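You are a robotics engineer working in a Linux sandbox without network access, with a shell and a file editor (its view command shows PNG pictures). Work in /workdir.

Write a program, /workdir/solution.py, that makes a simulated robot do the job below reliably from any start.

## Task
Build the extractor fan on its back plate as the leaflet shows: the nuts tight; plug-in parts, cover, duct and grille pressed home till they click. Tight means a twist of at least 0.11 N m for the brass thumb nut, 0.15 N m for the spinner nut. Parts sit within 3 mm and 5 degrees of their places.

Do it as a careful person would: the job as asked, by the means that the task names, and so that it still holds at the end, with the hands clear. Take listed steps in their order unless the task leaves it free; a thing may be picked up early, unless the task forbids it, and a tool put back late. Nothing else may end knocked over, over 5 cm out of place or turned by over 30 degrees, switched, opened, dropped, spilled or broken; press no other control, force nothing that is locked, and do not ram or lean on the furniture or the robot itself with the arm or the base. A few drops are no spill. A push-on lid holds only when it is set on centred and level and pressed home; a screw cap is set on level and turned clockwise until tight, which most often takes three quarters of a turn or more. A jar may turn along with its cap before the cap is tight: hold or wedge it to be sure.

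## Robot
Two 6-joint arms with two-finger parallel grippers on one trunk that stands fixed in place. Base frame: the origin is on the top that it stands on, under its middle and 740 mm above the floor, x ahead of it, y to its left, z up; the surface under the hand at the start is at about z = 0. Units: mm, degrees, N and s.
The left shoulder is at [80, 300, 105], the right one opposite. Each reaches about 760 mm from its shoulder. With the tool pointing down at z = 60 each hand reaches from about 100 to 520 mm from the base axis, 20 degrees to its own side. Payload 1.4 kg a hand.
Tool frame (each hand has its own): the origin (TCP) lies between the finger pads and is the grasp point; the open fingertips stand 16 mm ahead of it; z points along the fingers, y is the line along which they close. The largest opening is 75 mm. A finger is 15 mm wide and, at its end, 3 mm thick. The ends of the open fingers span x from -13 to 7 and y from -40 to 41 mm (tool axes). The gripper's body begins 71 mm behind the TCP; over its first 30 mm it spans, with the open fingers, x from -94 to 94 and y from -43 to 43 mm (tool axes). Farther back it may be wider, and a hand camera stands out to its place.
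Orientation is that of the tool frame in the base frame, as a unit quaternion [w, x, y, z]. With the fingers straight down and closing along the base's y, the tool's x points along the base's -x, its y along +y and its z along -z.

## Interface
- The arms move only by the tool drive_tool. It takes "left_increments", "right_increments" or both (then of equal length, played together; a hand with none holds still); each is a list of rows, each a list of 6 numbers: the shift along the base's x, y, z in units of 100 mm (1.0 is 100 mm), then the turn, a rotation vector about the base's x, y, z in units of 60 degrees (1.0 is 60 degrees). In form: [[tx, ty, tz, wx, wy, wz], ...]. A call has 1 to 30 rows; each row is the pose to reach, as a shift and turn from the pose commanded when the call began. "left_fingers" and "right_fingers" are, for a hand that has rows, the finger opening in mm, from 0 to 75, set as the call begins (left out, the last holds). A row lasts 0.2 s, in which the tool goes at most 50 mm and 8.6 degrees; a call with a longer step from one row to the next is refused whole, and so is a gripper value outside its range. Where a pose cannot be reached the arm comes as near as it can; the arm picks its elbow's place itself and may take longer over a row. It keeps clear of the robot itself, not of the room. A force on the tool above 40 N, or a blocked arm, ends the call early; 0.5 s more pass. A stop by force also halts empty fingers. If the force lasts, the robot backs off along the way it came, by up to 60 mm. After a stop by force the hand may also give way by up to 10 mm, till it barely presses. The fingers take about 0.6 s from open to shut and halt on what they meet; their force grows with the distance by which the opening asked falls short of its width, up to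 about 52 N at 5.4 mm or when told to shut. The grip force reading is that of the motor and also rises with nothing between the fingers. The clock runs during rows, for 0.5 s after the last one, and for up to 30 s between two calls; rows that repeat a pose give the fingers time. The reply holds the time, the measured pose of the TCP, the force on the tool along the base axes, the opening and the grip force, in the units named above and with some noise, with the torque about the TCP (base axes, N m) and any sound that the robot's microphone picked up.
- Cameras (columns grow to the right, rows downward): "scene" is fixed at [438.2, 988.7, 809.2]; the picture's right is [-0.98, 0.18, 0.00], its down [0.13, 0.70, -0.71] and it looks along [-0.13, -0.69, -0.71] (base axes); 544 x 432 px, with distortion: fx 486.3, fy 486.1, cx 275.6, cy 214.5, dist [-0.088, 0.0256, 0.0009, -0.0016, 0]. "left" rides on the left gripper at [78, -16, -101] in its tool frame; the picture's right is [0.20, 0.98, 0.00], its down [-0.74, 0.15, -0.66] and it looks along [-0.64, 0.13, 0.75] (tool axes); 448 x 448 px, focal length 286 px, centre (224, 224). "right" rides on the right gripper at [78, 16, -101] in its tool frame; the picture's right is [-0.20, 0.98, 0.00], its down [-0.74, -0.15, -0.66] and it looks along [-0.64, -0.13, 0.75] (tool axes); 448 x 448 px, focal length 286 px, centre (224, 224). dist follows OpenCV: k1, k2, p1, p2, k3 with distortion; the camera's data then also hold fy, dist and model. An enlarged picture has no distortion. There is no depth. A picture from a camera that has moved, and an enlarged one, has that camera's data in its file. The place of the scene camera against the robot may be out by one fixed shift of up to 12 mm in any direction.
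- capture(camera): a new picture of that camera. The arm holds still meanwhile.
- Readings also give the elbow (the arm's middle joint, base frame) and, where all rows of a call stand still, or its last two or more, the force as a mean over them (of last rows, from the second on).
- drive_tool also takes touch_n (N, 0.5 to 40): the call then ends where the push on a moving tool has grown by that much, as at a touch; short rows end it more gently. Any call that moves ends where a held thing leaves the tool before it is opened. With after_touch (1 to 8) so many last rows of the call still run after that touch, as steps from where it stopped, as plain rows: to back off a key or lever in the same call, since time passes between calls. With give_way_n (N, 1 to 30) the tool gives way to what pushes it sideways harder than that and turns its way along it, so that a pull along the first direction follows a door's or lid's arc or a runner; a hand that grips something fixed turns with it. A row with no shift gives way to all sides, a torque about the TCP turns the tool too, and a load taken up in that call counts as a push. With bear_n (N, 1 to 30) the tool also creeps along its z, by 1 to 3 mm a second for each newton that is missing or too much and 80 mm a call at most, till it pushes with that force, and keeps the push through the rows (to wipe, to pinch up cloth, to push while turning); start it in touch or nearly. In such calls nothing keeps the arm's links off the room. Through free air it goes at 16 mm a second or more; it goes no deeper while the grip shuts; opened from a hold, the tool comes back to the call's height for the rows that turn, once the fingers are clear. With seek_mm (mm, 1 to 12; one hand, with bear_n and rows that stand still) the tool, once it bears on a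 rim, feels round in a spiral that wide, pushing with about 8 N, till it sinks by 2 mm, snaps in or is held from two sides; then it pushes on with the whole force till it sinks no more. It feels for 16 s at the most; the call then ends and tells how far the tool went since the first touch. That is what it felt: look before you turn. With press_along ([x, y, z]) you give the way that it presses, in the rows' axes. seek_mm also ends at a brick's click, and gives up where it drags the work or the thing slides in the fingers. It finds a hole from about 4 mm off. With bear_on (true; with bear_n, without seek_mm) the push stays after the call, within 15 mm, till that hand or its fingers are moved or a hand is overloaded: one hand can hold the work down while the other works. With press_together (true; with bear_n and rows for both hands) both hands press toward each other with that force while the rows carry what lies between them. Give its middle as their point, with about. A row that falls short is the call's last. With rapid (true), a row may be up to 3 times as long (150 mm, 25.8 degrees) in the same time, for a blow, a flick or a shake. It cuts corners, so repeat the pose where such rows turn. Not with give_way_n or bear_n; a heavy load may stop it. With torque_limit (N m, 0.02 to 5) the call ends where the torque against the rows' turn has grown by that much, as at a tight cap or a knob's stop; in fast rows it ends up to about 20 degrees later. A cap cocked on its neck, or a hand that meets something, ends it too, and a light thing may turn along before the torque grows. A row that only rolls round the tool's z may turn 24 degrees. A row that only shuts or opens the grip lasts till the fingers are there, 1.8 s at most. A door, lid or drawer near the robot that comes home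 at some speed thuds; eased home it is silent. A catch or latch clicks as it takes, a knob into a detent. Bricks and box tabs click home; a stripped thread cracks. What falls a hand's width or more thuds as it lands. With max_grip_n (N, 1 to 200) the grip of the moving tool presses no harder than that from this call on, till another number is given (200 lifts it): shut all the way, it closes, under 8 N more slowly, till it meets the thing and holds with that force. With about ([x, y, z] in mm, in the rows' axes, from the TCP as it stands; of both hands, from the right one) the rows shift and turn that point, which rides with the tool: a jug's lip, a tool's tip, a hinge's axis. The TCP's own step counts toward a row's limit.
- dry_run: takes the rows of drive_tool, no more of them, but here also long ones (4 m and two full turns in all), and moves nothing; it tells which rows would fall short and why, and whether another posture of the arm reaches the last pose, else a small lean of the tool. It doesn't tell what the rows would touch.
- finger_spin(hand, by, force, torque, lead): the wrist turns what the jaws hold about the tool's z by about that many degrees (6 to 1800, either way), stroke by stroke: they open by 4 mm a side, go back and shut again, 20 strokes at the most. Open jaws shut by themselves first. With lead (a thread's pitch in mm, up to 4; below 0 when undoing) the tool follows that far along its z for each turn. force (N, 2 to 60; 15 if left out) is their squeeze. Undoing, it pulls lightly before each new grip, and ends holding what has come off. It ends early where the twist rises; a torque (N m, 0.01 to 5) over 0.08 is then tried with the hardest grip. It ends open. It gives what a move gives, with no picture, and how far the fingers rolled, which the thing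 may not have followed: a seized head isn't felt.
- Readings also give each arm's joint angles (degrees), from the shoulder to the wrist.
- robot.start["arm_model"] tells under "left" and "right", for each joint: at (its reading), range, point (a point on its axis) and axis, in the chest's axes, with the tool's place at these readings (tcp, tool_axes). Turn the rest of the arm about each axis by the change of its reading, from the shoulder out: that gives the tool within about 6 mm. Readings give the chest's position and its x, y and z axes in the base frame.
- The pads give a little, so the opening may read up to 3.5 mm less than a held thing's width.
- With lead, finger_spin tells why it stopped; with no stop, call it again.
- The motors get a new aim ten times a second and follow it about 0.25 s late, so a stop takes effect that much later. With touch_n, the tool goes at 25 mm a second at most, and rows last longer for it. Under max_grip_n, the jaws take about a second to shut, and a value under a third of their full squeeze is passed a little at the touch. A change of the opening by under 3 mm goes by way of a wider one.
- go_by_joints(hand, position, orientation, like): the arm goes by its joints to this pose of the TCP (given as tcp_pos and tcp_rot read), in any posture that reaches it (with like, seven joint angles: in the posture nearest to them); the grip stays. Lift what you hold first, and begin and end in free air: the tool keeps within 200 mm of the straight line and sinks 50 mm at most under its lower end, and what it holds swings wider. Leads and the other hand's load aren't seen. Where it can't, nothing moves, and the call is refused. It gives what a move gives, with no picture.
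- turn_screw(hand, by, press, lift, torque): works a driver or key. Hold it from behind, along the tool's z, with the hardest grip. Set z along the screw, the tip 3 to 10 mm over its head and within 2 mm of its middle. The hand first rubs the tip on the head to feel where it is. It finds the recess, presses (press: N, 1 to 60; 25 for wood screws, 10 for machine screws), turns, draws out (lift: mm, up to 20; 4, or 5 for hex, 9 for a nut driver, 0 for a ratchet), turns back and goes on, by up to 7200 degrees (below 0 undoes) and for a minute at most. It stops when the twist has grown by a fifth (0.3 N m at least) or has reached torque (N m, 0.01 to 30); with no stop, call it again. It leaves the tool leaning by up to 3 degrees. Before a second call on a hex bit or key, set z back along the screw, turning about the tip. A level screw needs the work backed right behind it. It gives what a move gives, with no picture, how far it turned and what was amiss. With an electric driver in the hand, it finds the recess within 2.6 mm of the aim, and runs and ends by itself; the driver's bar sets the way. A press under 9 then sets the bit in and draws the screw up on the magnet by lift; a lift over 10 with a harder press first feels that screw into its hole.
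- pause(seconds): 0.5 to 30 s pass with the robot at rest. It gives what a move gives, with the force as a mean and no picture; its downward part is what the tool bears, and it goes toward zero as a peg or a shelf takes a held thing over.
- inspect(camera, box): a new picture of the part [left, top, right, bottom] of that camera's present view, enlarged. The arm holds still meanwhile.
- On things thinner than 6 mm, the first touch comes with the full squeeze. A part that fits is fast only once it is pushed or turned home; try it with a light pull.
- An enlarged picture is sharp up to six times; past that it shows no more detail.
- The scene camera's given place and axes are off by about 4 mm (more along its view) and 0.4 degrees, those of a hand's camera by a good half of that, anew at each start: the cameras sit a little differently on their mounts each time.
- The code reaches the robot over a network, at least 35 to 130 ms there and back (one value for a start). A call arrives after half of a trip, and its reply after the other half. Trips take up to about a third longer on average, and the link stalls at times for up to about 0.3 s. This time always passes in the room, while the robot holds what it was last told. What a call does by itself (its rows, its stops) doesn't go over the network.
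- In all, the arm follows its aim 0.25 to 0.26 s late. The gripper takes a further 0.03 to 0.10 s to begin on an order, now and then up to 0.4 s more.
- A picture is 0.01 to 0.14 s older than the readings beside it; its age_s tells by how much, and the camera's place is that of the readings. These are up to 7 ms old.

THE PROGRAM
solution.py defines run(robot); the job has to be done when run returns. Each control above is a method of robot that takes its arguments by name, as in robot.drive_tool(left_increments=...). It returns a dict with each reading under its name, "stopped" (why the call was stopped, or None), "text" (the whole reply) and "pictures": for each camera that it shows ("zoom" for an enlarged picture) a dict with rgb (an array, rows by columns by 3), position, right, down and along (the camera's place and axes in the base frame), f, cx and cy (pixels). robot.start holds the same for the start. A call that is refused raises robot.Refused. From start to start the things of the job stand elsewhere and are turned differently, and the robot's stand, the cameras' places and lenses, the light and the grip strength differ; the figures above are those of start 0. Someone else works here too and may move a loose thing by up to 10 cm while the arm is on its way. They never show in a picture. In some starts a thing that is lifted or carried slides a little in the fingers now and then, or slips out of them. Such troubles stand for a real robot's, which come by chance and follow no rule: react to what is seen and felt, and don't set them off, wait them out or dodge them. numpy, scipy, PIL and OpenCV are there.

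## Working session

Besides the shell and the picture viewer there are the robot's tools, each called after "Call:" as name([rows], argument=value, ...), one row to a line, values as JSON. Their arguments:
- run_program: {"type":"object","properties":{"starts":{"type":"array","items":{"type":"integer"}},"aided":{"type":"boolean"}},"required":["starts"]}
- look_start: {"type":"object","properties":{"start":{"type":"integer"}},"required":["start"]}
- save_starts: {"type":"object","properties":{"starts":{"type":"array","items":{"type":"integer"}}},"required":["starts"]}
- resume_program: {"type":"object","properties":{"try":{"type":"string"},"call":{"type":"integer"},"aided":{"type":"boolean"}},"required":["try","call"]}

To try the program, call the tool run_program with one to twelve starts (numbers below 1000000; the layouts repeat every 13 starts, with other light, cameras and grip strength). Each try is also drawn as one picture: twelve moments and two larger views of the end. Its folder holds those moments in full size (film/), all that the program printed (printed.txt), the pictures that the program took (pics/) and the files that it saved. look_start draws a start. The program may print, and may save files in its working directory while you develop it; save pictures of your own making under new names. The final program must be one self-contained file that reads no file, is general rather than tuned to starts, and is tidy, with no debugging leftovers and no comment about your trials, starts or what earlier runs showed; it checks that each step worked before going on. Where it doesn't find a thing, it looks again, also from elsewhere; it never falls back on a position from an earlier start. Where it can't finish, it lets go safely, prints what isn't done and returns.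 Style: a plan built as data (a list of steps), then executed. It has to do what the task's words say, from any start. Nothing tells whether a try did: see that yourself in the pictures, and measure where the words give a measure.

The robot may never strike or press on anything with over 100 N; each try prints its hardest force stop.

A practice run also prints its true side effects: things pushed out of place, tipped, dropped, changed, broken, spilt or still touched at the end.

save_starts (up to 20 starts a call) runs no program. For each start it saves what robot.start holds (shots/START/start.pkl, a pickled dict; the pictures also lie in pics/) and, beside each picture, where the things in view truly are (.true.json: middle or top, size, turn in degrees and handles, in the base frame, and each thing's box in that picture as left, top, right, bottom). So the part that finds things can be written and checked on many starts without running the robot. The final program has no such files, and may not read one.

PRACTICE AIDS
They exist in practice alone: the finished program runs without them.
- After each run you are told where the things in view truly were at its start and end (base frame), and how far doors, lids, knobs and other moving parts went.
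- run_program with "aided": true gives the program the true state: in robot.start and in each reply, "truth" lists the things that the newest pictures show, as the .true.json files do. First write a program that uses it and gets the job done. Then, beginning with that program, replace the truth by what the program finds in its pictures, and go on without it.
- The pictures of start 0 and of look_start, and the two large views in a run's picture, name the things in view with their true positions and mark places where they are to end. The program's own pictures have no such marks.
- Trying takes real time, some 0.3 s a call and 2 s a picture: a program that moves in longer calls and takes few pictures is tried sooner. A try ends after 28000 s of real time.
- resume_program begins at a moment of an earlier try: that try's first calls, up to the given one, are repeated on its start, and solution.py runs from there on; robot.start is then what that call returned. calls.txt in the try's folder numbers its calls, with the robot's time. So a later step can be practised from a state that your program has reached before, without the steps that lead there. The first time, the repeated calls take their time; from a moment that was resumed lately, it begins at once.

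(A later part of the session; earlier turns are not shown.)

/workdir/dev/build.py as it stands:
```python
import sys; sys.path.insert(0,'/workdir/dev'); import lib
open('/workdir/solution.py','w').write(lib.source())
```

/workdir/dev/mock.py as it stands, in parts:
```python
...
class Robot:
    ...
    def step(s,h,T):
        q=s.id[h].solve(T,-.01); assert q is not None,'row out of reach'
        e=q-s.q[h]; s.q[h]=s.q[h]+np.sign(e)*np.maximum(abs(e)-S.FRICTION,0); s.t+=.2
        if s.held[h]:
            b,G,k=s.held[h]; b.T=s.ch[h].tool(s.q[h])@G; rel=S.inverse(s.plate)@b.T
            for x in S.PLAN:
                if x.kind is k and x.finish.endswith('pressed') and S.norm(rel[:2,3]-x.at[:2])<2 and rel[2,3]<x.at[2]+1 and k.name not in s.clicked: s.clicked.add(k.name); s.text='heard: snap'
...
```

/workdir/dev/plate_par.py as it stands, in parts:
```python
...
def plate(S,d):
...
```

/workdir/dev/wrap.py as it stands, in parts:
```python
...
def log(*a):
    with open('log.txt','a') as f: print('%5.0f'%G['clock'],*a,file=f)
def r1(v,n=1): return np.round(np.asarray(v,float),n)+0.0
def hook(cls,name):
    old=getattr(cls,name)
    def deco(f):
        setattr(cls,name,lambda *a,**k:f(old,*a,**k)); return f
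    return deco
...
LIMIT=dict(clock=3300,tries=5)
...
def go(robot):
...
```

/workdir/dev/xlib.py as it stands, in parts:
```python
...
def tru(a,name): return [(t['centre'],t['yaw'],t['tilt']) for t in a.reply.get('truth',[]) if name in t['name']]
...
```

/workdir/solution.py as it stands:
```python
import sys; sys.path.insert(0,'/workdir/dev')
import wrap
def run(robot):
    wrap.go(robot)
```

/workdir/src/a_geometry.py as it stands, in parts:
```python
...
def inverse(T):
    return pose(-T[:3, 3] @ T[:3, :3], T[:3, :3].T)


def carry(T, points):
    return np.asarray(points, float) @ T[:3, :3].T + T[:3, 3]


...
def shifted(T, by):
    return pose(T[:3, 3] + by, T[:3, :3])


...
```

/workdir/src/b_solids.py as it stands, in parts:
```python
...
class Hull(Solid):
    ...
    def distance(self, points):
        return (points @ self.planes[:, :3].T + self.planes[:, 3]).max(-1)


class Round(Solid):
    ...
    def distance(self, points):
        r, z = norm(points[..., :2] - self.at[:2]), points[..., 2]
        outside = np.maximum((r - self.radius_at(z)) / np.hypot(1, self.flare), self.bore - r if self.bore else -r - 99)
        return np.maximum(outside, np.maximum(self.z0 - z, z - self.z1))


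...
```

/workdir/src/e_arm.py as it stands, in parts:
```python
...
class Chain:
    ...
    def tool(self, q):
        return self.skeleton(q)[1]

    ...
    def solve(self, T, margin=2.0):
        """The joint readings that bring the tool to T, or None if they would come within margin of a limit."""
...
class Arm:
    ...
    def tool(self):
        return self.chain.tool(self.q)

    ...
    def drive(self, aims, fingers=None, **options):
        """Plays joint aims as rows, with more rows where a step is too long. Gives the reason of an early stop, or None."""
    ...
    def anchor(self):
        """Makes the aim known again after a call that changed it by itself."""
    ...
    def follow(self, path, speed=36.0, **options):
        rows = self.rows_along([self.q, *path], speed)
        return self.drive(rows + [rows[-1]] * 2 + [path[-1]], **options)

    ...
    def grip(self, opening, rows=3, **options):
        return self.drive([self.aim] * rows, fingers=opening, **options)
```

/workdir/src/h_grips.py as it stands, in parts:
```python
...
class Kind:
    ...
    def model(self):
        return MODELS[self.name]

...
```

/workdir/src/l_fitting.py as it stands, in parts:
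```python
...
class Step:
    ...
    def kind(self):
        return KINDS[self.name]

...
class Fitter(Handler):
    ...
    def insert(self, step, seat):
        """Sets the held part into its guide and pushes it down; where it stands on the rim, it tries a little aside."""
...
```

```bash
cd /workdir; cat src/l_fitting.py src/m_plan.py
```

```text
# ---------------------------------------------------------------------------------------------- fitting

@dataclass(eq=False)
class Step:
    """One part to fit, with its foot at a place in the plate's frame.

    It comes straight down from `start` mm over its seat, meets its guide at `entry` mm, and slides down to `rest`
    mm with a push of some N. The guide belongs to the plate, or to the fitted part `onto`. As its finish it is
    "laid" there, "pressed" till it clicks, "let go and pressed" from above, or "screwed" down a thread of some
    pitch till it holds a twist (N m). The hand leans by `tilt` degrees at the most.
    """
    name: str
    at: tuple
    start: float
    entry: float
    finish: str
    onto: str = None
    rest: float = 0.0
    push: float = 3.0
    tilt: float = 31.0
    pitch: float = 1.0
    twist: float = 0.0

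    @property
    def kind(self):
        return KINDS[self.name]

    @property
    def seat(self):
        return pose(self.at)


SCREW_TILT = -15  # A hand that leans so has its wrist over the nut, and turns it with the wrist alone.

WRIST_DRAG = 0.09  # N m that the wrist's own friction adds to a twist

LIGHT_PRESSES, HARD_PRESSES = (4, 8, 12), (17, 24)  # N

# Large parts that latch in one exact place. Once fitted they show where the plate is, much of which they hide.
LANDMARKS = ("cover", "duct")

# Where a part feels for its guide, along and across the camera's line of sight.
PROBES = ((0, 0), (0.8, 0), (-0.8, 0), (0, 0.8), (0, -0.8), (1.7, 0), (-1.7, 0))


def screw_yaw(T):
    """The turn about the vertical of a tool that leans as it does for screwing."""
    return yaw_of(T @ pose(R=turn(Y * SCREW_TILT) @ DOWN).T)


def lowest_tip(T):
    """The point of the shut fingers, in the tool's frame, that stands lowest."""
    return np.array(min(([x, 0, TIP] for x in (FINGER[0][1], 7)), key=lambda tip: T[2, :3] @ tip))


class Fitter(Handler):
    """Brings parts home on the plate with the left hand. `work` is the plate's pose as that hand sees it just now."""

    def __init__(self, robot):
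        super().__init__(robot)
        self.buttons = {}  # For each latched part that lies open: the tool's pose, on the plate, that presses it.

    @property
    def catches(self):
        """How many more catches hold than did as this attempt at a step began."""
        return self.left.catches + self.right.catches

    def stroke_range(self, step):
        """The longest range of yaw, from its counter-clockwise end, through which the hand can turn a nut."""
        grip = next(grip for grip in grips_of(step.kind) if grip.tilt == SCREW_TILT)
        space, yaws = self.space(self.left, grip.width + 9, loaded=False), np.arange(0, 360, 4)
        turns = [[self.plate @ step.seat @ standing(0, 0, yaw - screw_yaw(grip.T), height) @ grip.T
                  for height in (0, step.rest)] for yaw in yaws]
        free = [way_cost(space, poses, 2.5) < np.inf for poses in turns]
        lengths = [next(n for n in range(len(yaws)) if not free[k - n]) for k in range(len(yaws))]
        if max(lengths) < 12:
            raise Trouble(f"there is no room to turn the {step.name}")
        first = yaws[np.argmax(lengths)]
        return first, first - 4 * (max(lengths) - 1)

    def seating(self, step):
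        """A function that gives, for a grip, the least cost of fitting the part with it and the part's pose for that."""
        known = {}
        first, last = self.stroke_range(step) if step.finish == "screwed" else (0, 0)

        def cost_of(T, grip):
            key = (T[:3].round(1) + 0.0).tobytes()
            if key not in known:
                poses = [shifted(self.plate @ T, Z * h) for h in (0, step.entry, step.start)]
                known[key] = way_cost(self.space(self.left, grip.width + 8, loaded=False),
                                      poses + [backed(poses[0], grip.back)], 1.5)
            return known[key]

        @lru_cache(None)
        def best(grip):
            seats = [step.seat @ standing(0, 0, yaw) for yaw in np.arange(0, 360, step.kind.period or 12)]
            if step.finish == "screwed":
                seats = [seat for seat in seats
                         if grip.tilt == SCREW_TILT and (first - screw_yaw(seat @ grip.T)) % 360 < first - last]
            if abs(grip.tilt) > step.tilt or grip.only_to_carry:
                seats = []
            return min(((cost_of(seat @ grip.T, grip), seat) for seat in seats), key=lambda option: option[0],
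                       default=(np.inf, None))

        return best

    def fetch(self, step):
        """Gets a part into the left hand, by way of a free spot if need be. Gives the pose that it is to have."""
        self.park(self.right)
        seating = self.seating(step)

        def direct(part):
            return part.upright and self.choose_grip(self.left, part, lambda grip: seating(grip)[0])

        def handy(part):
            return direct(part) or not part.upright and any(
                self.choose_grip(arm, part, lambda grip: 0.0 if grip.ends @ part.up < 0.5 else np.inf) for arm in self.arms)

        for _ in range(6):
            parts = self.find(step.kind) or self.uncover(step.kind)
            self.park(self.right)
            for part in parts:
                grip = direct(part)
                if grip:
                    self.pick(self.left, part, grip)
                    return seating(grip)[1]
            self.bring_near(min(parts, key=lambda part: min(norm(part.centre - arm.chain.base) for arm in self.arms)), handy)
        raise Trouble(f"the left hand cannot take the {step.name}")

    def sight(self, step, seat, doubt):
        """Fits the plate, whose place is in doubt by so many mm, to new pictures. Gives the pictures."""
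        arm = self.left
        corners, entry = step.kind.model.corners, self.work @ seat @ pose(Z * step.entry)
        points = carry(entry, corners * (1, 1, 0)), carry(arm.tool @ arm.held.T if arm.held else self.work @ seat, corners)
        views = [arm.picture(), self.close_view(arm, np.vstack(points))]
        marks = [part for part in self.fitted if part.kind.name in LANDMARKS]
        bodies = [Body(PLATE, self.work)] + [part.body(self.work) for part in marks]
        others = self.hiding() + [part.body(self.work, True) for part in self.fitted if part not in marks]
        found = fit(views, arm.camera, bodies, others, entry, doubt * np.repeat([1, 0.2], 3), [2 * doubt, 1.5, 1.2, 0.8])
        if found.match < 0.65:
            slid = slid_across(views[0], arm.camera, bodies[0], bodies[1:] + others, bodies[0].middle, 15)
            again = fit(views, arm.camera, bodies, others, entry, np.repeat([6, 1], 3), [7, 5, 3, 2, 1.2, 0.8],
                        twist_of(inverse(entry) @ slid @ entry))
            found = again if again.match > found.match + 0.03 else found
        if found.match < 0.5:
            raise Trouble("the back plate cannot be made out")
        self.work = found.move @ self.work
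        if arm.held:
            assembly = [Body(PLATE, self.work)] + [part.body(self.work) for part in self.fitted]
            if self.watch_held(arm, views[1], assembly) < POOR / 2:
                raise Trouble(f"the {step.name} cannot be made out in the fingers")
        return views

    def hiding(self):
        arm = self.left
        return [self.hand(arm)] + [part.body(unsure=True) for part in self.loose] + ([arm.held.body(arm.tool, True)] if arm.held else [])

    def fit_fitted(self, part, views, doubt):
        """Fits a part on the plate to some pictures. Gives its pose in the plate's frame, and the fit."""
        rest = [Body(PLATE, self.work)] + [other.body(self.work) for other in self.fitted if other is not part]
        found = fit(views, self.left.camera, [part.body(self.work)], self.hiding() + rest, self.work @ part.T, doubt, [2, 1.2, 0.8])
        return inverse(self.work) @ found.move @ self.work @ part.T, found

    def over(self, seat, height):
        """The tool's pose at which the held part stands at a height over a seat; a round part may keep its turn."""
        held, seat = self.left.held, self.work @ seat
        yaw = 0 if held.kind.period else yaw_of(inverse(seat) @ self.left.tool @ held.T)
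        return seat @ standing(0, 0, yaw, height) @ inverse(held.T)

    def height(self, seat):
        return (inverse(self.work @ seat) @ self.left.tool @ self.left.held.T)[2, 3]

    def bear(self, goal, force, point):
        """Takes the tool toward a pose while a point of it pushes down with a force."""
        arm = self.left
        q = arm.chain.solve(goal, -1.0)
        if q is None:
            raise Trouble("the left arm cannot reach")
        self.check_move(arm, arm.push(q, -force * Z, point, 4 + int(norm(gap(arm.tool, goal)[:3]) / 4)))

    def bear_down(self, seat, height, force):
        """Pushes the held part toward a height over its seat."""
        self.bear(self.over(seat, height), force, self.left.held.T[:3, 3])

    def approach(self, step, seat):
        """Brings the held part close over its guide. Gives its seat, which follows the part that it goes onto."""
        arm, self.work = self.left, self.plate
        self.travel(arm, arm.chain.solve(shifted(self.plate @ seat, Z * step.start) @ inverse(arm.held.T), 0.5))
        views = self.sight(step, seat, 2.0)
        for guide in (part for part in self.fitted if part.kind.name == step.onto):
            T, found = self.fit_fitted(guide, views, [0.7, 0.7, 0.1, 0.1, 0.1, 1.0])
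            if found.match > 0.5 and found.count > 60:
                guide.T = T
            seat = shifted(seat, (guide.T[:3, 3] - seat[:3, 3]) * (1, 1, 0))
        if step.start > step.entry + 20:
            self.slide(arm, self.over(seat, step.entry + 14), 10.0)
            self.sight(step, seat, 1.5)
        return seat

    def sink(self, step, seat):
        """Pushes the held part down from the mouth of its guide. Gives whether it went as far as it should."""
        if step.finish == "pressed":
            for force in LIGHT_PRESSES:
                self.bear_down(seat, 0, force)
                if self.catches > 0:
                    return True
            self.left.relax()
            self.sight(step, seat, 0.8)
            return self.height(seat) < step.entry / 2 - 0.5
        for height in sorted({max(step.entry - 8, step.rest), step.rest}, reverse=True):
            self.bear_down(seat, height, step.push)
            if self.height(seat) > height + 1 + step.entry / 5:
                return False
        return True

    def insert(self, step, seat):
        """Sets the held part into its guide and pushes it down; where it stands on the rim, it tries a little aside."""
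        arm = self.left
        sight = unit(carry(inverse(self.work), arm.camera[:3, 3]) * (1, 1, 0) - seat[:3, 3] * (1, 1, 0))
        for along, across in PROBES:
            aim = shifted(seat, along * sight + across * np.cross(Z, sight))
            self.slide(arm, self.over(aim, step.entry + 5), 8.0)
            for _ in range(2):
                self.sight(step, seat, 0.8)
                shoulder = arm.trim(self.over(aim, step.entry), arm.held.T[:3, 3], 0.25, above=4.0)
            if norm((inverse(self.work @ aim) @ arm.tool @ arm.held.T)[:2, 3]) > 3:
                continue
            arm.lower(shoulder + 1.3 * (step.push > 0))
            if self.sink(step, seat):
                return
            arm.relax()
        raise Trouble(f"the {step.name} does not go in")

    def screw(self, step, seat):
        """Turns the held nut down by long strokes, gripped too lightly to do harm, and tightens it by short, firm ones."""
        arm, grip, axis = self.left, self.left.hold, self.work @ pose(seat[:3, 3])
        opening, (first, last) = grip.width + 9, self.stroke_range(step)
        arm.held = None

        def yaw():
            return first + 30 - (first + 30 - screw_yaw(inverse(axis) @ arm.tool)) % 360

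        def stroke(end, spin, fingers, wait=4, **options):
            """Turns the hand about the nut. Gives how far it turned clockwise, and the twist that it ended with."""
            start, height = yaw(), max(0, step.rest - step.pitch * turned / 360)
            path = [arm.chain.solve(axis @ standing(0, 0, angle - screw_yaw(grip.T), height) @ grip.T, -1.0)
                    for angle in np.linspace(start, end, int(abs(end - start) / 4) + 2)]
            if any(q is None for q in path):
                self.let_go(arm, opening)
                raise Trouble(f"the hand cannot turn the {step.name}")
            path = [q + arm.strain(-1.5 * Z * (fingers == 0), np.zeros(3), q) for q in path]
            rows = arm.rows_along(path, 50, spin)
            if arm.drive(path[:1] * wait + rows + rows[-1:] * 2, fingers, **options):
                arm.grip(opening)
                arm.anchor()
            return start - yaw(), arm.reply["left_moment"][2] - WRIST_DRAG

        turned, due, misses, twists = 0, 360 * step.rest / step.pitch - 15, 0, []
        while turned < 720 * step.rest / step.pitch and misses < 3:
            if turned < due - 10:
                by, twist = stroke(max(last, yaw() - due + turned), 7.4, 0, max_grip_n=3800 * step.twist / grip.width)
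                due, twists = turned if twist > 0.7 * step.twist else due, []
            else:
                by, twist = stroke(yaw() - (5 if twists and twists[-1] > step.twist else 10), 3, 0, 0 if twists else 6, max_grip_n=200)
                twists.append(twist)
            turned += by
            held = abs(arm.opening - grip.width) < 5
            if held and twists and (twist > 2 * step.twist or len(twists) > 4 and min(twists[-5:]) > 1.3 * step.twist):
                return
            if len(twists) > 7 and max(twists[-4:]) < 0.6 * step.twist:
                due = turned + 180
            if not held:
                due, misses = turned, misses + 1
            if not held or yaw() < last + (10 if twists else 40):
                stroke(first, 11, opening, rapid=True)
                twists = []
        self.let_go(arm, opening)
        raise Trouble(f"the {step.name} does not get tight")

    def press_on(self, button, wanted):
        """Presses with the fingertips, harder till so many catches have taken."""
        arm, above, touching = self.left, self.left.tool, self.work @ button
        arm.grip(2)
        self.slide(arm, shifted(touching, 6 * Z), 6.0)
        for force in LIGHT_PRESSES + HARD_PRESSES:
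            if force in LIGHT_PRESSES or self.catches < wanted:
                self.bear(touching, force, lowest_tip(touching))
        arm.relax()
        self.slide(arm, above, 8.0)

    def secure(self):
        """Presses the latched parts home again if a catch has been heard to let go."""
        for step, button in self.buttons.items():
            poses = [shifted(self.plate @ button, height * Z) for height in (25, 6)]
            if self.catches < 0 and way_cost(self.space(self.left, 2), poses, 2.0) < np.inf:
                self.work = self.plate
                self.travel(self.left, self.left.chain.solve(poses[0]), 2)
                self.sight(step, step.seat, 2.0)
                self.press_on(button, -1)
        if self.catches < 0:
            print("A catch has let go, and has not taken again.")
        self.left.catches = self.right.catches = 0

    def latch(self, step, seat, held, held_at):
        """Makes sure that a part that has just been let go has clicked home; else it is taken out again."""
        grip = inverse(self.work) @ held_at
        top = carry(grip, PINCH) * (1, 1, 0) + carry(seat, step.kind.model.high) * Z
        button = shifted(grip, top - carry(grip, lowest_tip(grip)))
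        if self.catches < 1:
            self.press_on(button, 1)
        if self.catches < 1:
            self.take_back(held, held_at)
            if step.kind in self.fallen:
                self.fallen[step.kind] = -Z
            raise Trouble(f"the {step.name} does not click home")
        self.left.catches -= 1
        self.fitted.append(Part(step.kind, seat))
        self.buttons = {other: T for other, T in self.buttons.items()
                        if step.kind.model.distance(carry(inverse(seat) @ T, lowest_tip(T))) > 3} | {step: button}

    def take_back(self, held, held_at):
        """Grips a part again that has just been let go."""
        arm = self.left
        arm.grip(arm.hold.width + 9)
        self.slide(arm, held_at, 8.0)
        arm.grip(0, 5)
        arm.held = held

    def confirm(self, step, part):
        """Looks, from elsewhere too if need be, whether a part that has been let go sits in its place."""
        arm, others = self.left, None
        self.fitted.append(part)
        for _ in range(4):
            with suppress(Trouble):
                if others:
                    self.travel(arm, others.pop(len(others) // 2))
                T, found = self.fit_fitted(part, self.sight(step, part.T, 1.5), [1, 1, 1, 0.5, 0.5, 3])
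                if found.count > 30 and found.match > POOR and norm(T[:3, 3] - part.T[:3, 3]) < 3:
                    return
            others = others or self.viewpoints(arm, part.body(self.work).middle)
        self.fitted.remove(part)
        self.unseen = np.maximum(self.unseen, 3 * around(self.plate[:3, 3], 150))
        raise Trouble(f"the {step.name} is not in its place")

    def install(self, step):
        """Carries out a step of the plan."""
        arm = self.left
        self.secure()
        seat = self.approach(step, self.fetch(step))
        self.insert(step, seat)
        held, held_at = arm.held, arm.tool
        if step.finish == "screwed":
            self.screw(step, seat)
        self.let_go(arm, arm.hold.width + 9)
        if step.finish.endswith("pressed"):
            self.latch(step, seat, held, held_at)
        else:
            yaw = yaw_of(inverse(self.work @ seat) @ held_at @ held.T)
            self.confirm(step, Part(step.kind, seat @ standing(0, 0, yaw)))

    def empty_hands(self):
        """Gets both hands clear, and puts down what they hold."""
        for arm in self.arms:
            self.back_off(arm)
            if arm.held:
                self.put_down(arm)

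    def persist(self, action, *arguments):
        """Carries out an action; after a mishap it starts afresh."""
        for _ in range(8):
            try:
                self.empty_hands()
                return action(*arguments)
            except (Trouble, self.robot.Refused) as trouble:
                print(f"Trying again: {trouble}.")
        raise Stuck("there have been too many mishaps")

    def withdraw(self):
        """Puts down what is held, and takes the hands away from the work."""
        for action in (self.empty_hands, self.empty_hands, lambda: self.park(self.left), lambda: self.park(self.right)):
            try:
                action()
            except (Trouble, self.robot.Refused) as trouble:
                print(trouble)


# ---------------------------------------------------------------------------------------------- the job

PLAN = [
    *(Step("grommet", stud + DECK * Z, 35, 25, "laid") for stud in STUDS),
    Step("motor", (0, 0, DECK + 2), 33, 15, "laid"),
    *(Step("thumb nut", stud + (DECK + 13) * Z, 24, 12, "screwed", rest=6, pitch=1.0, twist=0.11) for stud in STUDS),
    Step("damp sensor", (SOCKET_X, -40, DECK), 18, 6.3, "pressed", tilt=15),
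    Step("timer", (SOCKET_X, 0, DECK), 18, 6.3, "pressed", tilt=15),
    Step("capacitor", (SOCKET_X, 40, DECK), 18, 6.3, "pressed", tilt=15),
    Step("cover", (SOCKET_X, 0, DECK), 42, 4.6, "pressed", tilt=15),
    Step("impeller", (0, 0, DECK + 38), 51, 42, "laid", onto="motor"),
    Step("spinner nut", (0, 0, DECK + 68), 21, 12, "screwed", onto="motor", rest=7.5, pitch=1.25, twist=0.15),
    Step("duct", (0, 0, DECK), 96, 6, "pressed"),
    Step("grille", (0, 0, DECK + 84.2), 45, 7.8, "let go and pressed", rest=3.5, push=0),
]


def run(robot):
    fitter, left_to_do = Fitter(robot), list(PLAN)
    try:
        fitter.draw_in()
        fitter.persist(fitter.survey)
        while left_to_do:
            fitter.persist(fitter.install, left_to_do[0])
            print("Fitted:", left_to_do.pop(0).name)
        fitter.persist(fitter.secure)
    except (Stuck, Trouble, robot.Refused) as trouble:
        print(f"Stopped: {trouble}. Not done: {', '.join(step.name for step in left_to_do)}.")
    fitter.withdraw()
```

```bash
cd /workdir; (time timeout 550 python dev/mock.py 0) 2>&1 | tail -30
```

```text
  File "/tmp/S_11535.py", line 1786, in survey
    self.sight_plate(self.look_around(self.interest() * (0.2 + around(400 * X, 200)), self.arms))
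                     ~~~~~~~~~~~~~~~~^^^^^^^^^^^^^^^^^^^^^^^^^^^^^^^^^^^^^^^^^^^^^^^^^^^^^^^^^^^
  File "/tmp/S_11535.py", line 1642, in look_around
    return self.look(arm)
           ~~~~~~~~~^^^^^
  File "/workdir/dev/wrap.py", line 11, in <lambda>
    setattr(cls,name,lambda *a,**k:f(old,*a,**k)); return f
                                   ~^^^^^^^^^^^^
  File "/workdir/dev/wrap.py", line 49, in _
    l=old(b,arm); log('    look',arm.name,'pic',l.view.no,r1(arm.camera[:3,3],0)); return l
  File "/tmp/S_11535.py", line 1613, in look
    look = replace(self.outlook(arm, arm.q, arm.opening), view=arm.picture())
                                                               ~~~~~~~~~~~^^
  File "/workdir/dev/wrap.py", line 11, in <lambda>
    setattr(cls,name,lambda *a,**k:f(old,*a,**k)); return f
                                   ~^^^^^^^^^^^^
  File "/workdir/dev/wrap.py", line 20, in _
    v=old(a,box); G['pics']+=1; v.no=G['pics']; return v
  File "/tmp/S_11535.py", line 772, in picture
    return View(self.listen(self.robot.capture(camera=self.name))["pictures"][self.name])
                ~~~~~~~~~~~^^^^^^^^^^^^^^^^^^^^^^^^^^^^^^^^^^^^^^
  File "/tmp/S_11535.py", line 747, in listen
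    for line in reply["text"].splitlines():
                ~~~~~^^^^^^^^
KeyError: 'text'

real	0m6.164s
user	0m6.441s
sys	0m0.897s
```

```bash
cd /workdir; cp -r src backup/src_045; python dev/build.py; wc solution.py; python -m pyflakes solution.py 2>&1 | head; awk 'length>130' solution.py | wc -l
```

```text
  2481  15492 123598 solution.py
python3.13: No module named pyflakes
9
```

Call:
run_program(starts=[39], aided=true)

```text
start 39: the program ran to its end; ended at 1751 s after 949 calls; force stops 0; side effects: none; picture: runs/047_start39/film.png
truly, at the start (base frame, mm): motor grommet middle [400.0, 339.0, 5.0], turned 39.0 degrees; fan motor middle [245.0, 52.0, 39.0], turned 40.0 degrees; impeller middle [316.0, -96.0, 15.0], turned -38.0 degrees; brass thumb nut middle [526.0, 67.0, 11.0], turned 112.0 degrees; brass thumb nut middle [150.0, 112.0, 11.0], turned 102.0 degrees; brass thumb nut middle [346.0, 296.0, 11.0], turned 115.0 degrees; spinner nut middle [192.0, -131.0, 10.0], turned 129.0 degrees; motor capacitor middle [82.0, 89.0, 16.0], turned 66.0 degrees; timer module middle [209.0, 194.0, 15.0], turned -62.0 degrees; damp sensor middle [187.0, -57.0, 13.0], turned 21.0 degrees; wiring cover middle [306.0, -297.0, 21.0], turned -86.0 degrees; fan duct middle [641.0, 231.0, 46.0], turned -76.0 degrees; fan grille middle [456.0, 463.0, 12.0], turned -57.0 degrees; fan leaflet middle [657.0, -66.0, 133.0], turned -135.0 degrees
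truly, at the end (base frame, mm): fan motor middle [414.0, 167.0, 59.0], turned 104.0 degrees; impeller middle [424.0, 170.0, 71.0], turned -3.0 degrees; brass thumb nut middle [436.0, 212.0, 42.0], turned 68.0 degrees; spinner nut middle [424.0, 170.0, 96.0], turned 142.0 degrees; wiring cover middle [356.0, 102.0, 39.0], turned 45.0 degrees; fan duct middle [424.0, 170.0, 64.0], turned -113.0 degrees; fan grille middle [424.0, 170.0, 116.0], turned -106.0 degrees
Fitted: grommet
Fitted: grommet
Fitted: grommet
Fitted: motor
Fitted: thumb nut
Fitted: thumb nut
Fitted: thumb nut
Trying again: the damp sensor needs another grip.
Fitted: damp sensor
Fitted: timer
Fitted: capacitor
Fitted: cover
Fitted: impeller
Fitted: spinner nut
Fitted: duct
Fitted: grille
```

View /workdir/runs/047_start39/film.png

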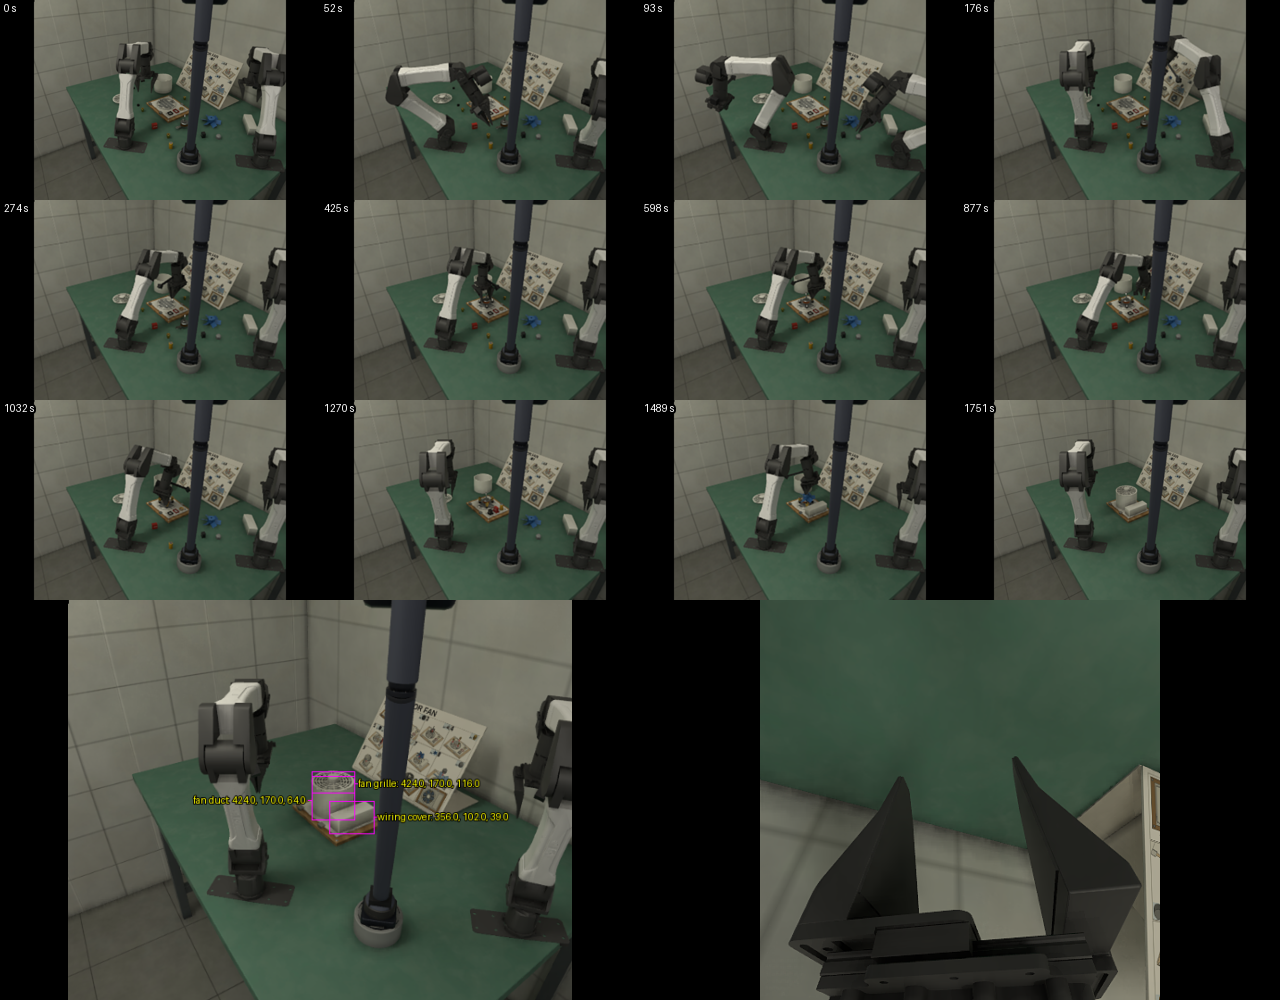

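```bash
cd /workdir; cp solution.py backup/solution_047.py; cat src/i_bench.py; sed -n 60,190p src/e_arm.py
```

```text
# ---------------------------------------------------------------------------------------------- bench

# Where the leaflet, and where any part, may stand as long as it has not been found.
FAR_SIDE = Body(Model([block((365, 1000), (-800, 800), (0, 300), GREY, step=99)]), np.eye(4))
LOW_AIR = Body(Model([block((-300, 1000), (-800, 800), (0, 95), GREY, step=99)]), np.eye(4))
CELLS = np.array([(x, y, 10.0) for x in range(-30, 781, 30) for y in range(-480, 721, 30)])


def around(point, spread):
    """A weight for each cell that falls off with the distance from a point."""
    return np.exp(-0.5 * (norm((CELLS - point)[:, :2]) / spread) ** 2)


class Trouble(Exception):
    """A step did not work out, and may be tried afresh."""


class Stuck(Exception):
    """The job cannot go on."""


class Bench:
    """What is known of the table and the things on it, and the moves between them."""

    def __init__(self, robot):
        self.robot = robot
        self.arms = self.left, self.right = Arm(robot, "left"), Arm(robot, "right")
        self.gauge = Gauge(self.arms)
        self.plate = self.work = self.leaflet = self.table = None
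        self.loose, self.fitted = [], []
        self.fallen = {}  # For each kind of part that may have fallen over: where its top is thought to point.
        self.unknown, self.unseen = [FAR_SIDE, LOW_AIR], np.ones(len(CELLS))

    def fixtures(self):
        bodies = [Body(MAST, np.eye(4), True)] + [Body(ARM_FOOT, pose(arm.ideal.base), True) for arm in self.arms]
        return bodies + ([] if self.leaflet is None else [Body(LEAFLET, self.leaflet, True)])

    def assembly(self, unsure=False):
        if self.plate is None:
            return []
        return [Body(PLATE, self.plate, unsure)] + [part.body(self.plate, unsure) for part in self.fitted]

    def scenery(self, but=(), unsure=False):
        return self.fixtures() + self.assembly(unsure) + [part.body(unsure=unsure) for part in self.loose if part not in but]

    def other(self, arm):
        return self.right if arm is self.left else self.left

    def space(self, arm, opening=None, but=(), loaded=True):
        other = self.other(arm)
        return Space(arm, self.scenery(but) + self.unknown, arm_balls(other.chain, other.q) + (0, 0, 0, ARM_GUARD),
                     arm.opening if opening is None else opening, arm.held.body() if loaded and arm.held else None)

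    def ways(self, arm, goal, fingers):
        """Clear paths to some joint angles: straight there, and by way of the parked posture."""
        space = self.space(arm, max(arm.opening, fingers))
        for stops in ([goal], [PARKED, goal]) if goal is not None else ():
            legs = [space.route(start, end) for start, end in zip([arm.q] + stops, stops)]
            if None not in legs:
                yield sum(legs, [])

    def way(self, arm, goal, fingers=0, beyond=()):
        """A clear path that the robot allows, as it does the postures beyond its end; or None."""
        return next((path for path in self.ways(arm, goal, fingers) if arm.allows([*path, *beyond])), None)

    def check_hold(self, arm):
        """Makes sure that the held part is still between the fingers."""
        if arm.held and arm.opening < 1.2:
            kind, arm.held = arm.held.kind, None
            self.fallen[kind], self.unseen = Z, np.maximum(self.unseen, 3 * around(arm.tool[:3, 3], 120))
            raise Trouble(f"the {kind.name} has slipped out of the fingers")

    def check_move(self, arm, stopped):
        if stopped:
            arm.rest(1.0)
        self.check_hold(arm)
        if stopped:
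            raise Trouble(f"the {arm.name} arm was stopped: {stopped}")

    def travel(self, arm, goal, fingers=None):
        """Moves an arm through free air to some joint angles."""
        arm.anchor()
        path = self.way(arm, goal, fingers or 0) or next(self.ways(arm, goal, fingers or 0), None)
        if path is None:
            raise Trouble(f"the {arm.name} arm has no clear way")
        arm.droop = np.zeros(6)
        self.check_move(arm, arm.follow(path, fingers=fingers))

    def slide(self, arm, goal, speed=12.0):
        """Moves the tool straight to a pose."""
        path = arm.line(goal)
        if path is None:
            raise Trouble(f"the {arm.name} arm cannot reach")
        self.check_move(arm, arm.follow(path, speed))

    def back_off(self, arm):
        """Lifts a hand till it is clear of everything."""
        arm.anchor()
        for _ in range(3):
            path = arm.line(shifted(arm.tool, 25 * Z)) or arm.line(backed(arm.tool, 25))
            if path and not self.space(arm).free(arm.q, 8, 10):
                self.check_move(arm, arm.follow(path, 8.0))

    def close_view(self, arm, points, least=75):
        """An enlarged picture of some points."""
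        pixels = WIDE_F * (lambda p: p[:, :2] / np.maximum(p[:, 2:], 1))(carry(inverse(arm.camera), points)) + WIDE_SIZE / 2
        side = np.clip(np.ptp(pixels, axis=0).max() + 24, least, WIDE_SIZE)
        corner = np.clip((pixels.min(0) + pixels.max(0) - side) / 2, 0, WIDE_SIZE - side)
        return arm.picture([int(v) for v in (*corner, *(corner.astype(int) + int(side)))])

    def hand(self, arm):
        return Body(hand_model(round(arm.opening)), arm.tool, unsure=True)

    def park(self, arm):
        if abs(PARKED - arm.q).max() > 5:
            self.travel(arm, PARKED)
        points, R = self.bones(q)
        shoulder, elbow, joint, middle = points[:, 0]
        hand = middle + 60 * R[0, 2]
        loads = [0, elbow + 1.3 * joint + 0.9 * hand - 3.2 * shoulder, 1.3 * joint + 0.9 * hand - 2.2 * elbow,
                 0.9 * hand + 0.4 * middle - 1.3 * joint, -54 * self.side * R[1, 2], 0]
        return self.flaws[:6] + np.r_[0, self.flaws[6:10], 0] * loads / 1000

    def skeleton(self, q):
        """The true points of the joints, and the true pose of the tool."""
        q = q + self.slack(q)
        points, R = self.bones(q)
        swing = self.foot[:3, :3] @ turn(-Z * self.side * q[0])
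        points = self.base + points @ swing[:, ::2].T
        return points, pose(points[-1] + swing @ R @ WRIST_TO_TCP, swing @ R)

    def tool(self, q):
        return self.skeleton(q)[1]

    def camera(self, q):
        return self.tool(q) @ self.mount

    def jacobian(self, q, point=np.zeros(3)):
        """The shift and turn of a point of the tool for one degree of each joint."""
        here = self.tool(q) @ pose(point)
        return np.stack([gap(here, self.tool(q + 0.01 * d) @ pose(point)) * 100 for d in np.eye(6)], 1)

    def solve(self, T, margin=2.0):
        """The joint readings that bring the tool to T, or None if they would come within margin of a limit."""
        T = inverse(self.foot) @ T
        middle = T[:3, 3] - T[:3, :3] @ WRIST_TO_TCP
        azimuth = np.degrees(np.arctan2(middle[1], middle[0]))
        M = turn(-Z * azimuth) @ T[:3, :3] @ DOWN
        pitch, lean, roll = np.degrees([np.arctan2(M[0, 2], M[2, 2]), -np.arcsin(np.clip(M[1, 2], -1, 1)),
                                        np.arctan2(M[1, 0], M[1, 1])])
        span = np.array([norm(middle[:2]) - 20, middle[2] - 105]) + WRIST_DROP * upright(pitch)
        length = norm(span)
        if not 40 < length < UPPER_ARM + FOREARM:
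            return None
        direction = np.degrees(np.arctan2(*span))
        upper, fore = (np.degrees(np.arccos((length ** 2 + a * a - b * b) / (2 * a * length)))
                       for a, b in ((UPPER_ARM, FOREARM), (FOREARM, UPPER_ARM)))
        q2, q3 = direction - upper, upper + fore + 90 - FOREARM_ANGLE
        true = np.array([-self.side * azimuth, q2, q3, pitch + 180 - q2 - q3, 90 + self.side * lean, self.side * roll])
        q = true - self.slack(true - self.slack(true - self.flaws[:6]))
        return q if room_of(q).min() > margin else None


class Arm:
    """Moves one arm by joint angles, and makes up for the friction in its joints."""

    def __init__(self, robot, name):
        self.robot, self.name = robot, name
        self.ideal, self.chain = Chain(name), Chain(name, FLAW_MEAN)
        self.pulse_start = PULSE_START.copy()
        self.droop = np.zeros(6)
        self.held = self.hold = self.taken_from = None
        self.catches = 0
        self.note(robot.start)
        self.home = self.aim = self.sent = self.q
        self.aim_known = False

    def listen(self, reply):
        """Counts the catches that are heard to take, less those that let go."""
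        for line in reply["text"].splitlines():
            if line.startswith("heard"):
                self.catches += line.count("snap") + line.count("click") - line.count("pop")
        return reply

    def note(self, reply):
        """Takes in the readings; the finer reading of the tool's place sharpens those of the joints."""
        self.reply = reply
        q = np.delete(reply[f"{self.name}_joint angles"], 2)
        J = self.ideal.jacobian(q)[:3]
        miss = np.array(reply[f"{self.name}_tcp_pos"]) - self.ideal.tool(q)[:3, 3]
        self.q = q + J.T @ np.linalg.solve(J @ J.T + 4 * np.eye(3), miss)
        self.opening = reply[f"{self.name}_grip_width"]
        return self.listen(reply)

    @property
    def tool(self):
        return self.chain.tool(self.q)

    @property
    def camera(self):
        return self.chain.camera(self.q)

    def picture(self, box=None):
        if box is None:
            return View(self.listen(self.robot.capture(camera=self.name))["pictures"][self.name])
        return View(self.listen(self.robot.inspect(camera=self.name, box=box))["pictures"]["zoom"])

    def sag(self, q):
        """How far the arm's own weight and that of the held part bend the joints."""
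        return self.droop + (self.strain(self.held.kind.weight * Z, self.held.body().middle, q) if self.held else 0)

    def increments(self, path):
        """The argument that gives a path of joint angles as rows; their turn runs on past a half circle."""
        origin, rows = self.ideal.tool(self.sent), [np.zeros(6)]
        for q in path:
            row = gap(origin, self.ideal.tool(q))
            if row[3:] @ rows[-1][3:] < -90 ** 2:
                row[3:] -= 360 * unit(row[3:])
            rows.append(row)
        return {f"{self.name}_increments": np.round(rows[1:] / np.repeat([100, 60], 3), 6).tolist()}

    def allows(self, path):
        """Whether the robot, which keeps clear of itself, would follow a path of joint angles."""
        with suppress(self.robot.Refused):
            rows = self.increments(path[::-1][::len(path) // 30 + 1][::-1])
            return "fall short" not in self.listen(self.robot.dry_run(**rows))["text"]
        return True

    def drive(self, aims, fingers=None, **options):
        """Plays joint aims as rows, with more rows where a step is too long. Gives the reason of an early stop, or None."""
        corners, orders = [self.sent] + [legal(q + self.sag(q)) for q in aims], []
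        for a, b in zip(corners, corners[1:]):
            step = gap(self.ideal.tool(a), self.ideal.tool(b)) / (3 if options.get("rapid") else 1)
            orders += list(np.linspace(a, b, int(max(norm(step[:3]) / 48, norm(step[3:]) / 8.3)) + 2)[1:])
        if fingers is not None:
            options[f"{self.name}_fingers"] = float(np.clip(fingers, 0, 75))
        for chunk in (orders[first:first + 30] for first in range(0, len(orders), 30)):
            reply = self.note(self.robot.drive_tool(**self.increments(chunk), **options))
            if reply["stopped"]:
                self.lose_aim()
                return reply["stopped"]
            self.sent, self.aim = chunk[-1], chunk[-1] - self.sag(chunk[-1])
            if "out of reach" in reply["text"]:
                self.lose_aim()
                self.anchor()
                if abs(self.q - chunk[-1]).max() > 10:
                    return "it fell short"
```

```bash
cd /workdir; cat > /tmp/chaos.py <<'E'
import sys; sys.path.insert(0,'/workdir/dev')
import wrap as W
from xlib import *
P=list(W.PLAN); W.S.PLAN=[P[i] for i in (0,1,2,3,4,7,8,9,10,11,12,13,14)]
W.LIMIT['clock']=6000; W.LIMIT['tries']=6
done=set()
@W.hook(Fitter,'approach')
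def _(old,b,step,seat):
    arm=b.left
    if step.name not in done:
        done.add(step.name)
        rng=np.random.default_rng(int(abs(b.plate[0,3])*1000)+len(done))
        goal=arm.chain.solve(shifted(b.plate@seat,Z*step.start)@inverse(arm.held.T),0.5)
        arm.anchor(); path=[arm.q]+b.way(arm,goal)
        pts=np.vstack([np.linspace(a,c,int(abs(a-c).max())+2) for a,c in zip(path,path[1:])])
        ok=[k for k,q in enumerate(pts) if PLATE.distance(carry(inverse(b.plate),carry(arm.chain.tool(q),arm.held.centre)*(1,1,0)))>25+step.kind.model.reach]
        k=ok[rng.integers(len(ok))] if ok else 0
        rows=list(pts[:k+1][::-1][::4][::-1])
        if len(rows)>2: arm.follow(rows[:-1])
        arm.drive([arm.q]+list(pts[k:k+12:4]),min(75,arm.opening+25))
        arm.grip(0,6)
        W.log('DROPPED',step.name,W.r1(arm.tool[:3,3]),tru(arm,step.name.split()[-1]))
    return old(b,step,seat)
def run(robot):
    W.go(robot)
E
cp /tmp/chaos.py solution.py
```

```text
(no output)
```

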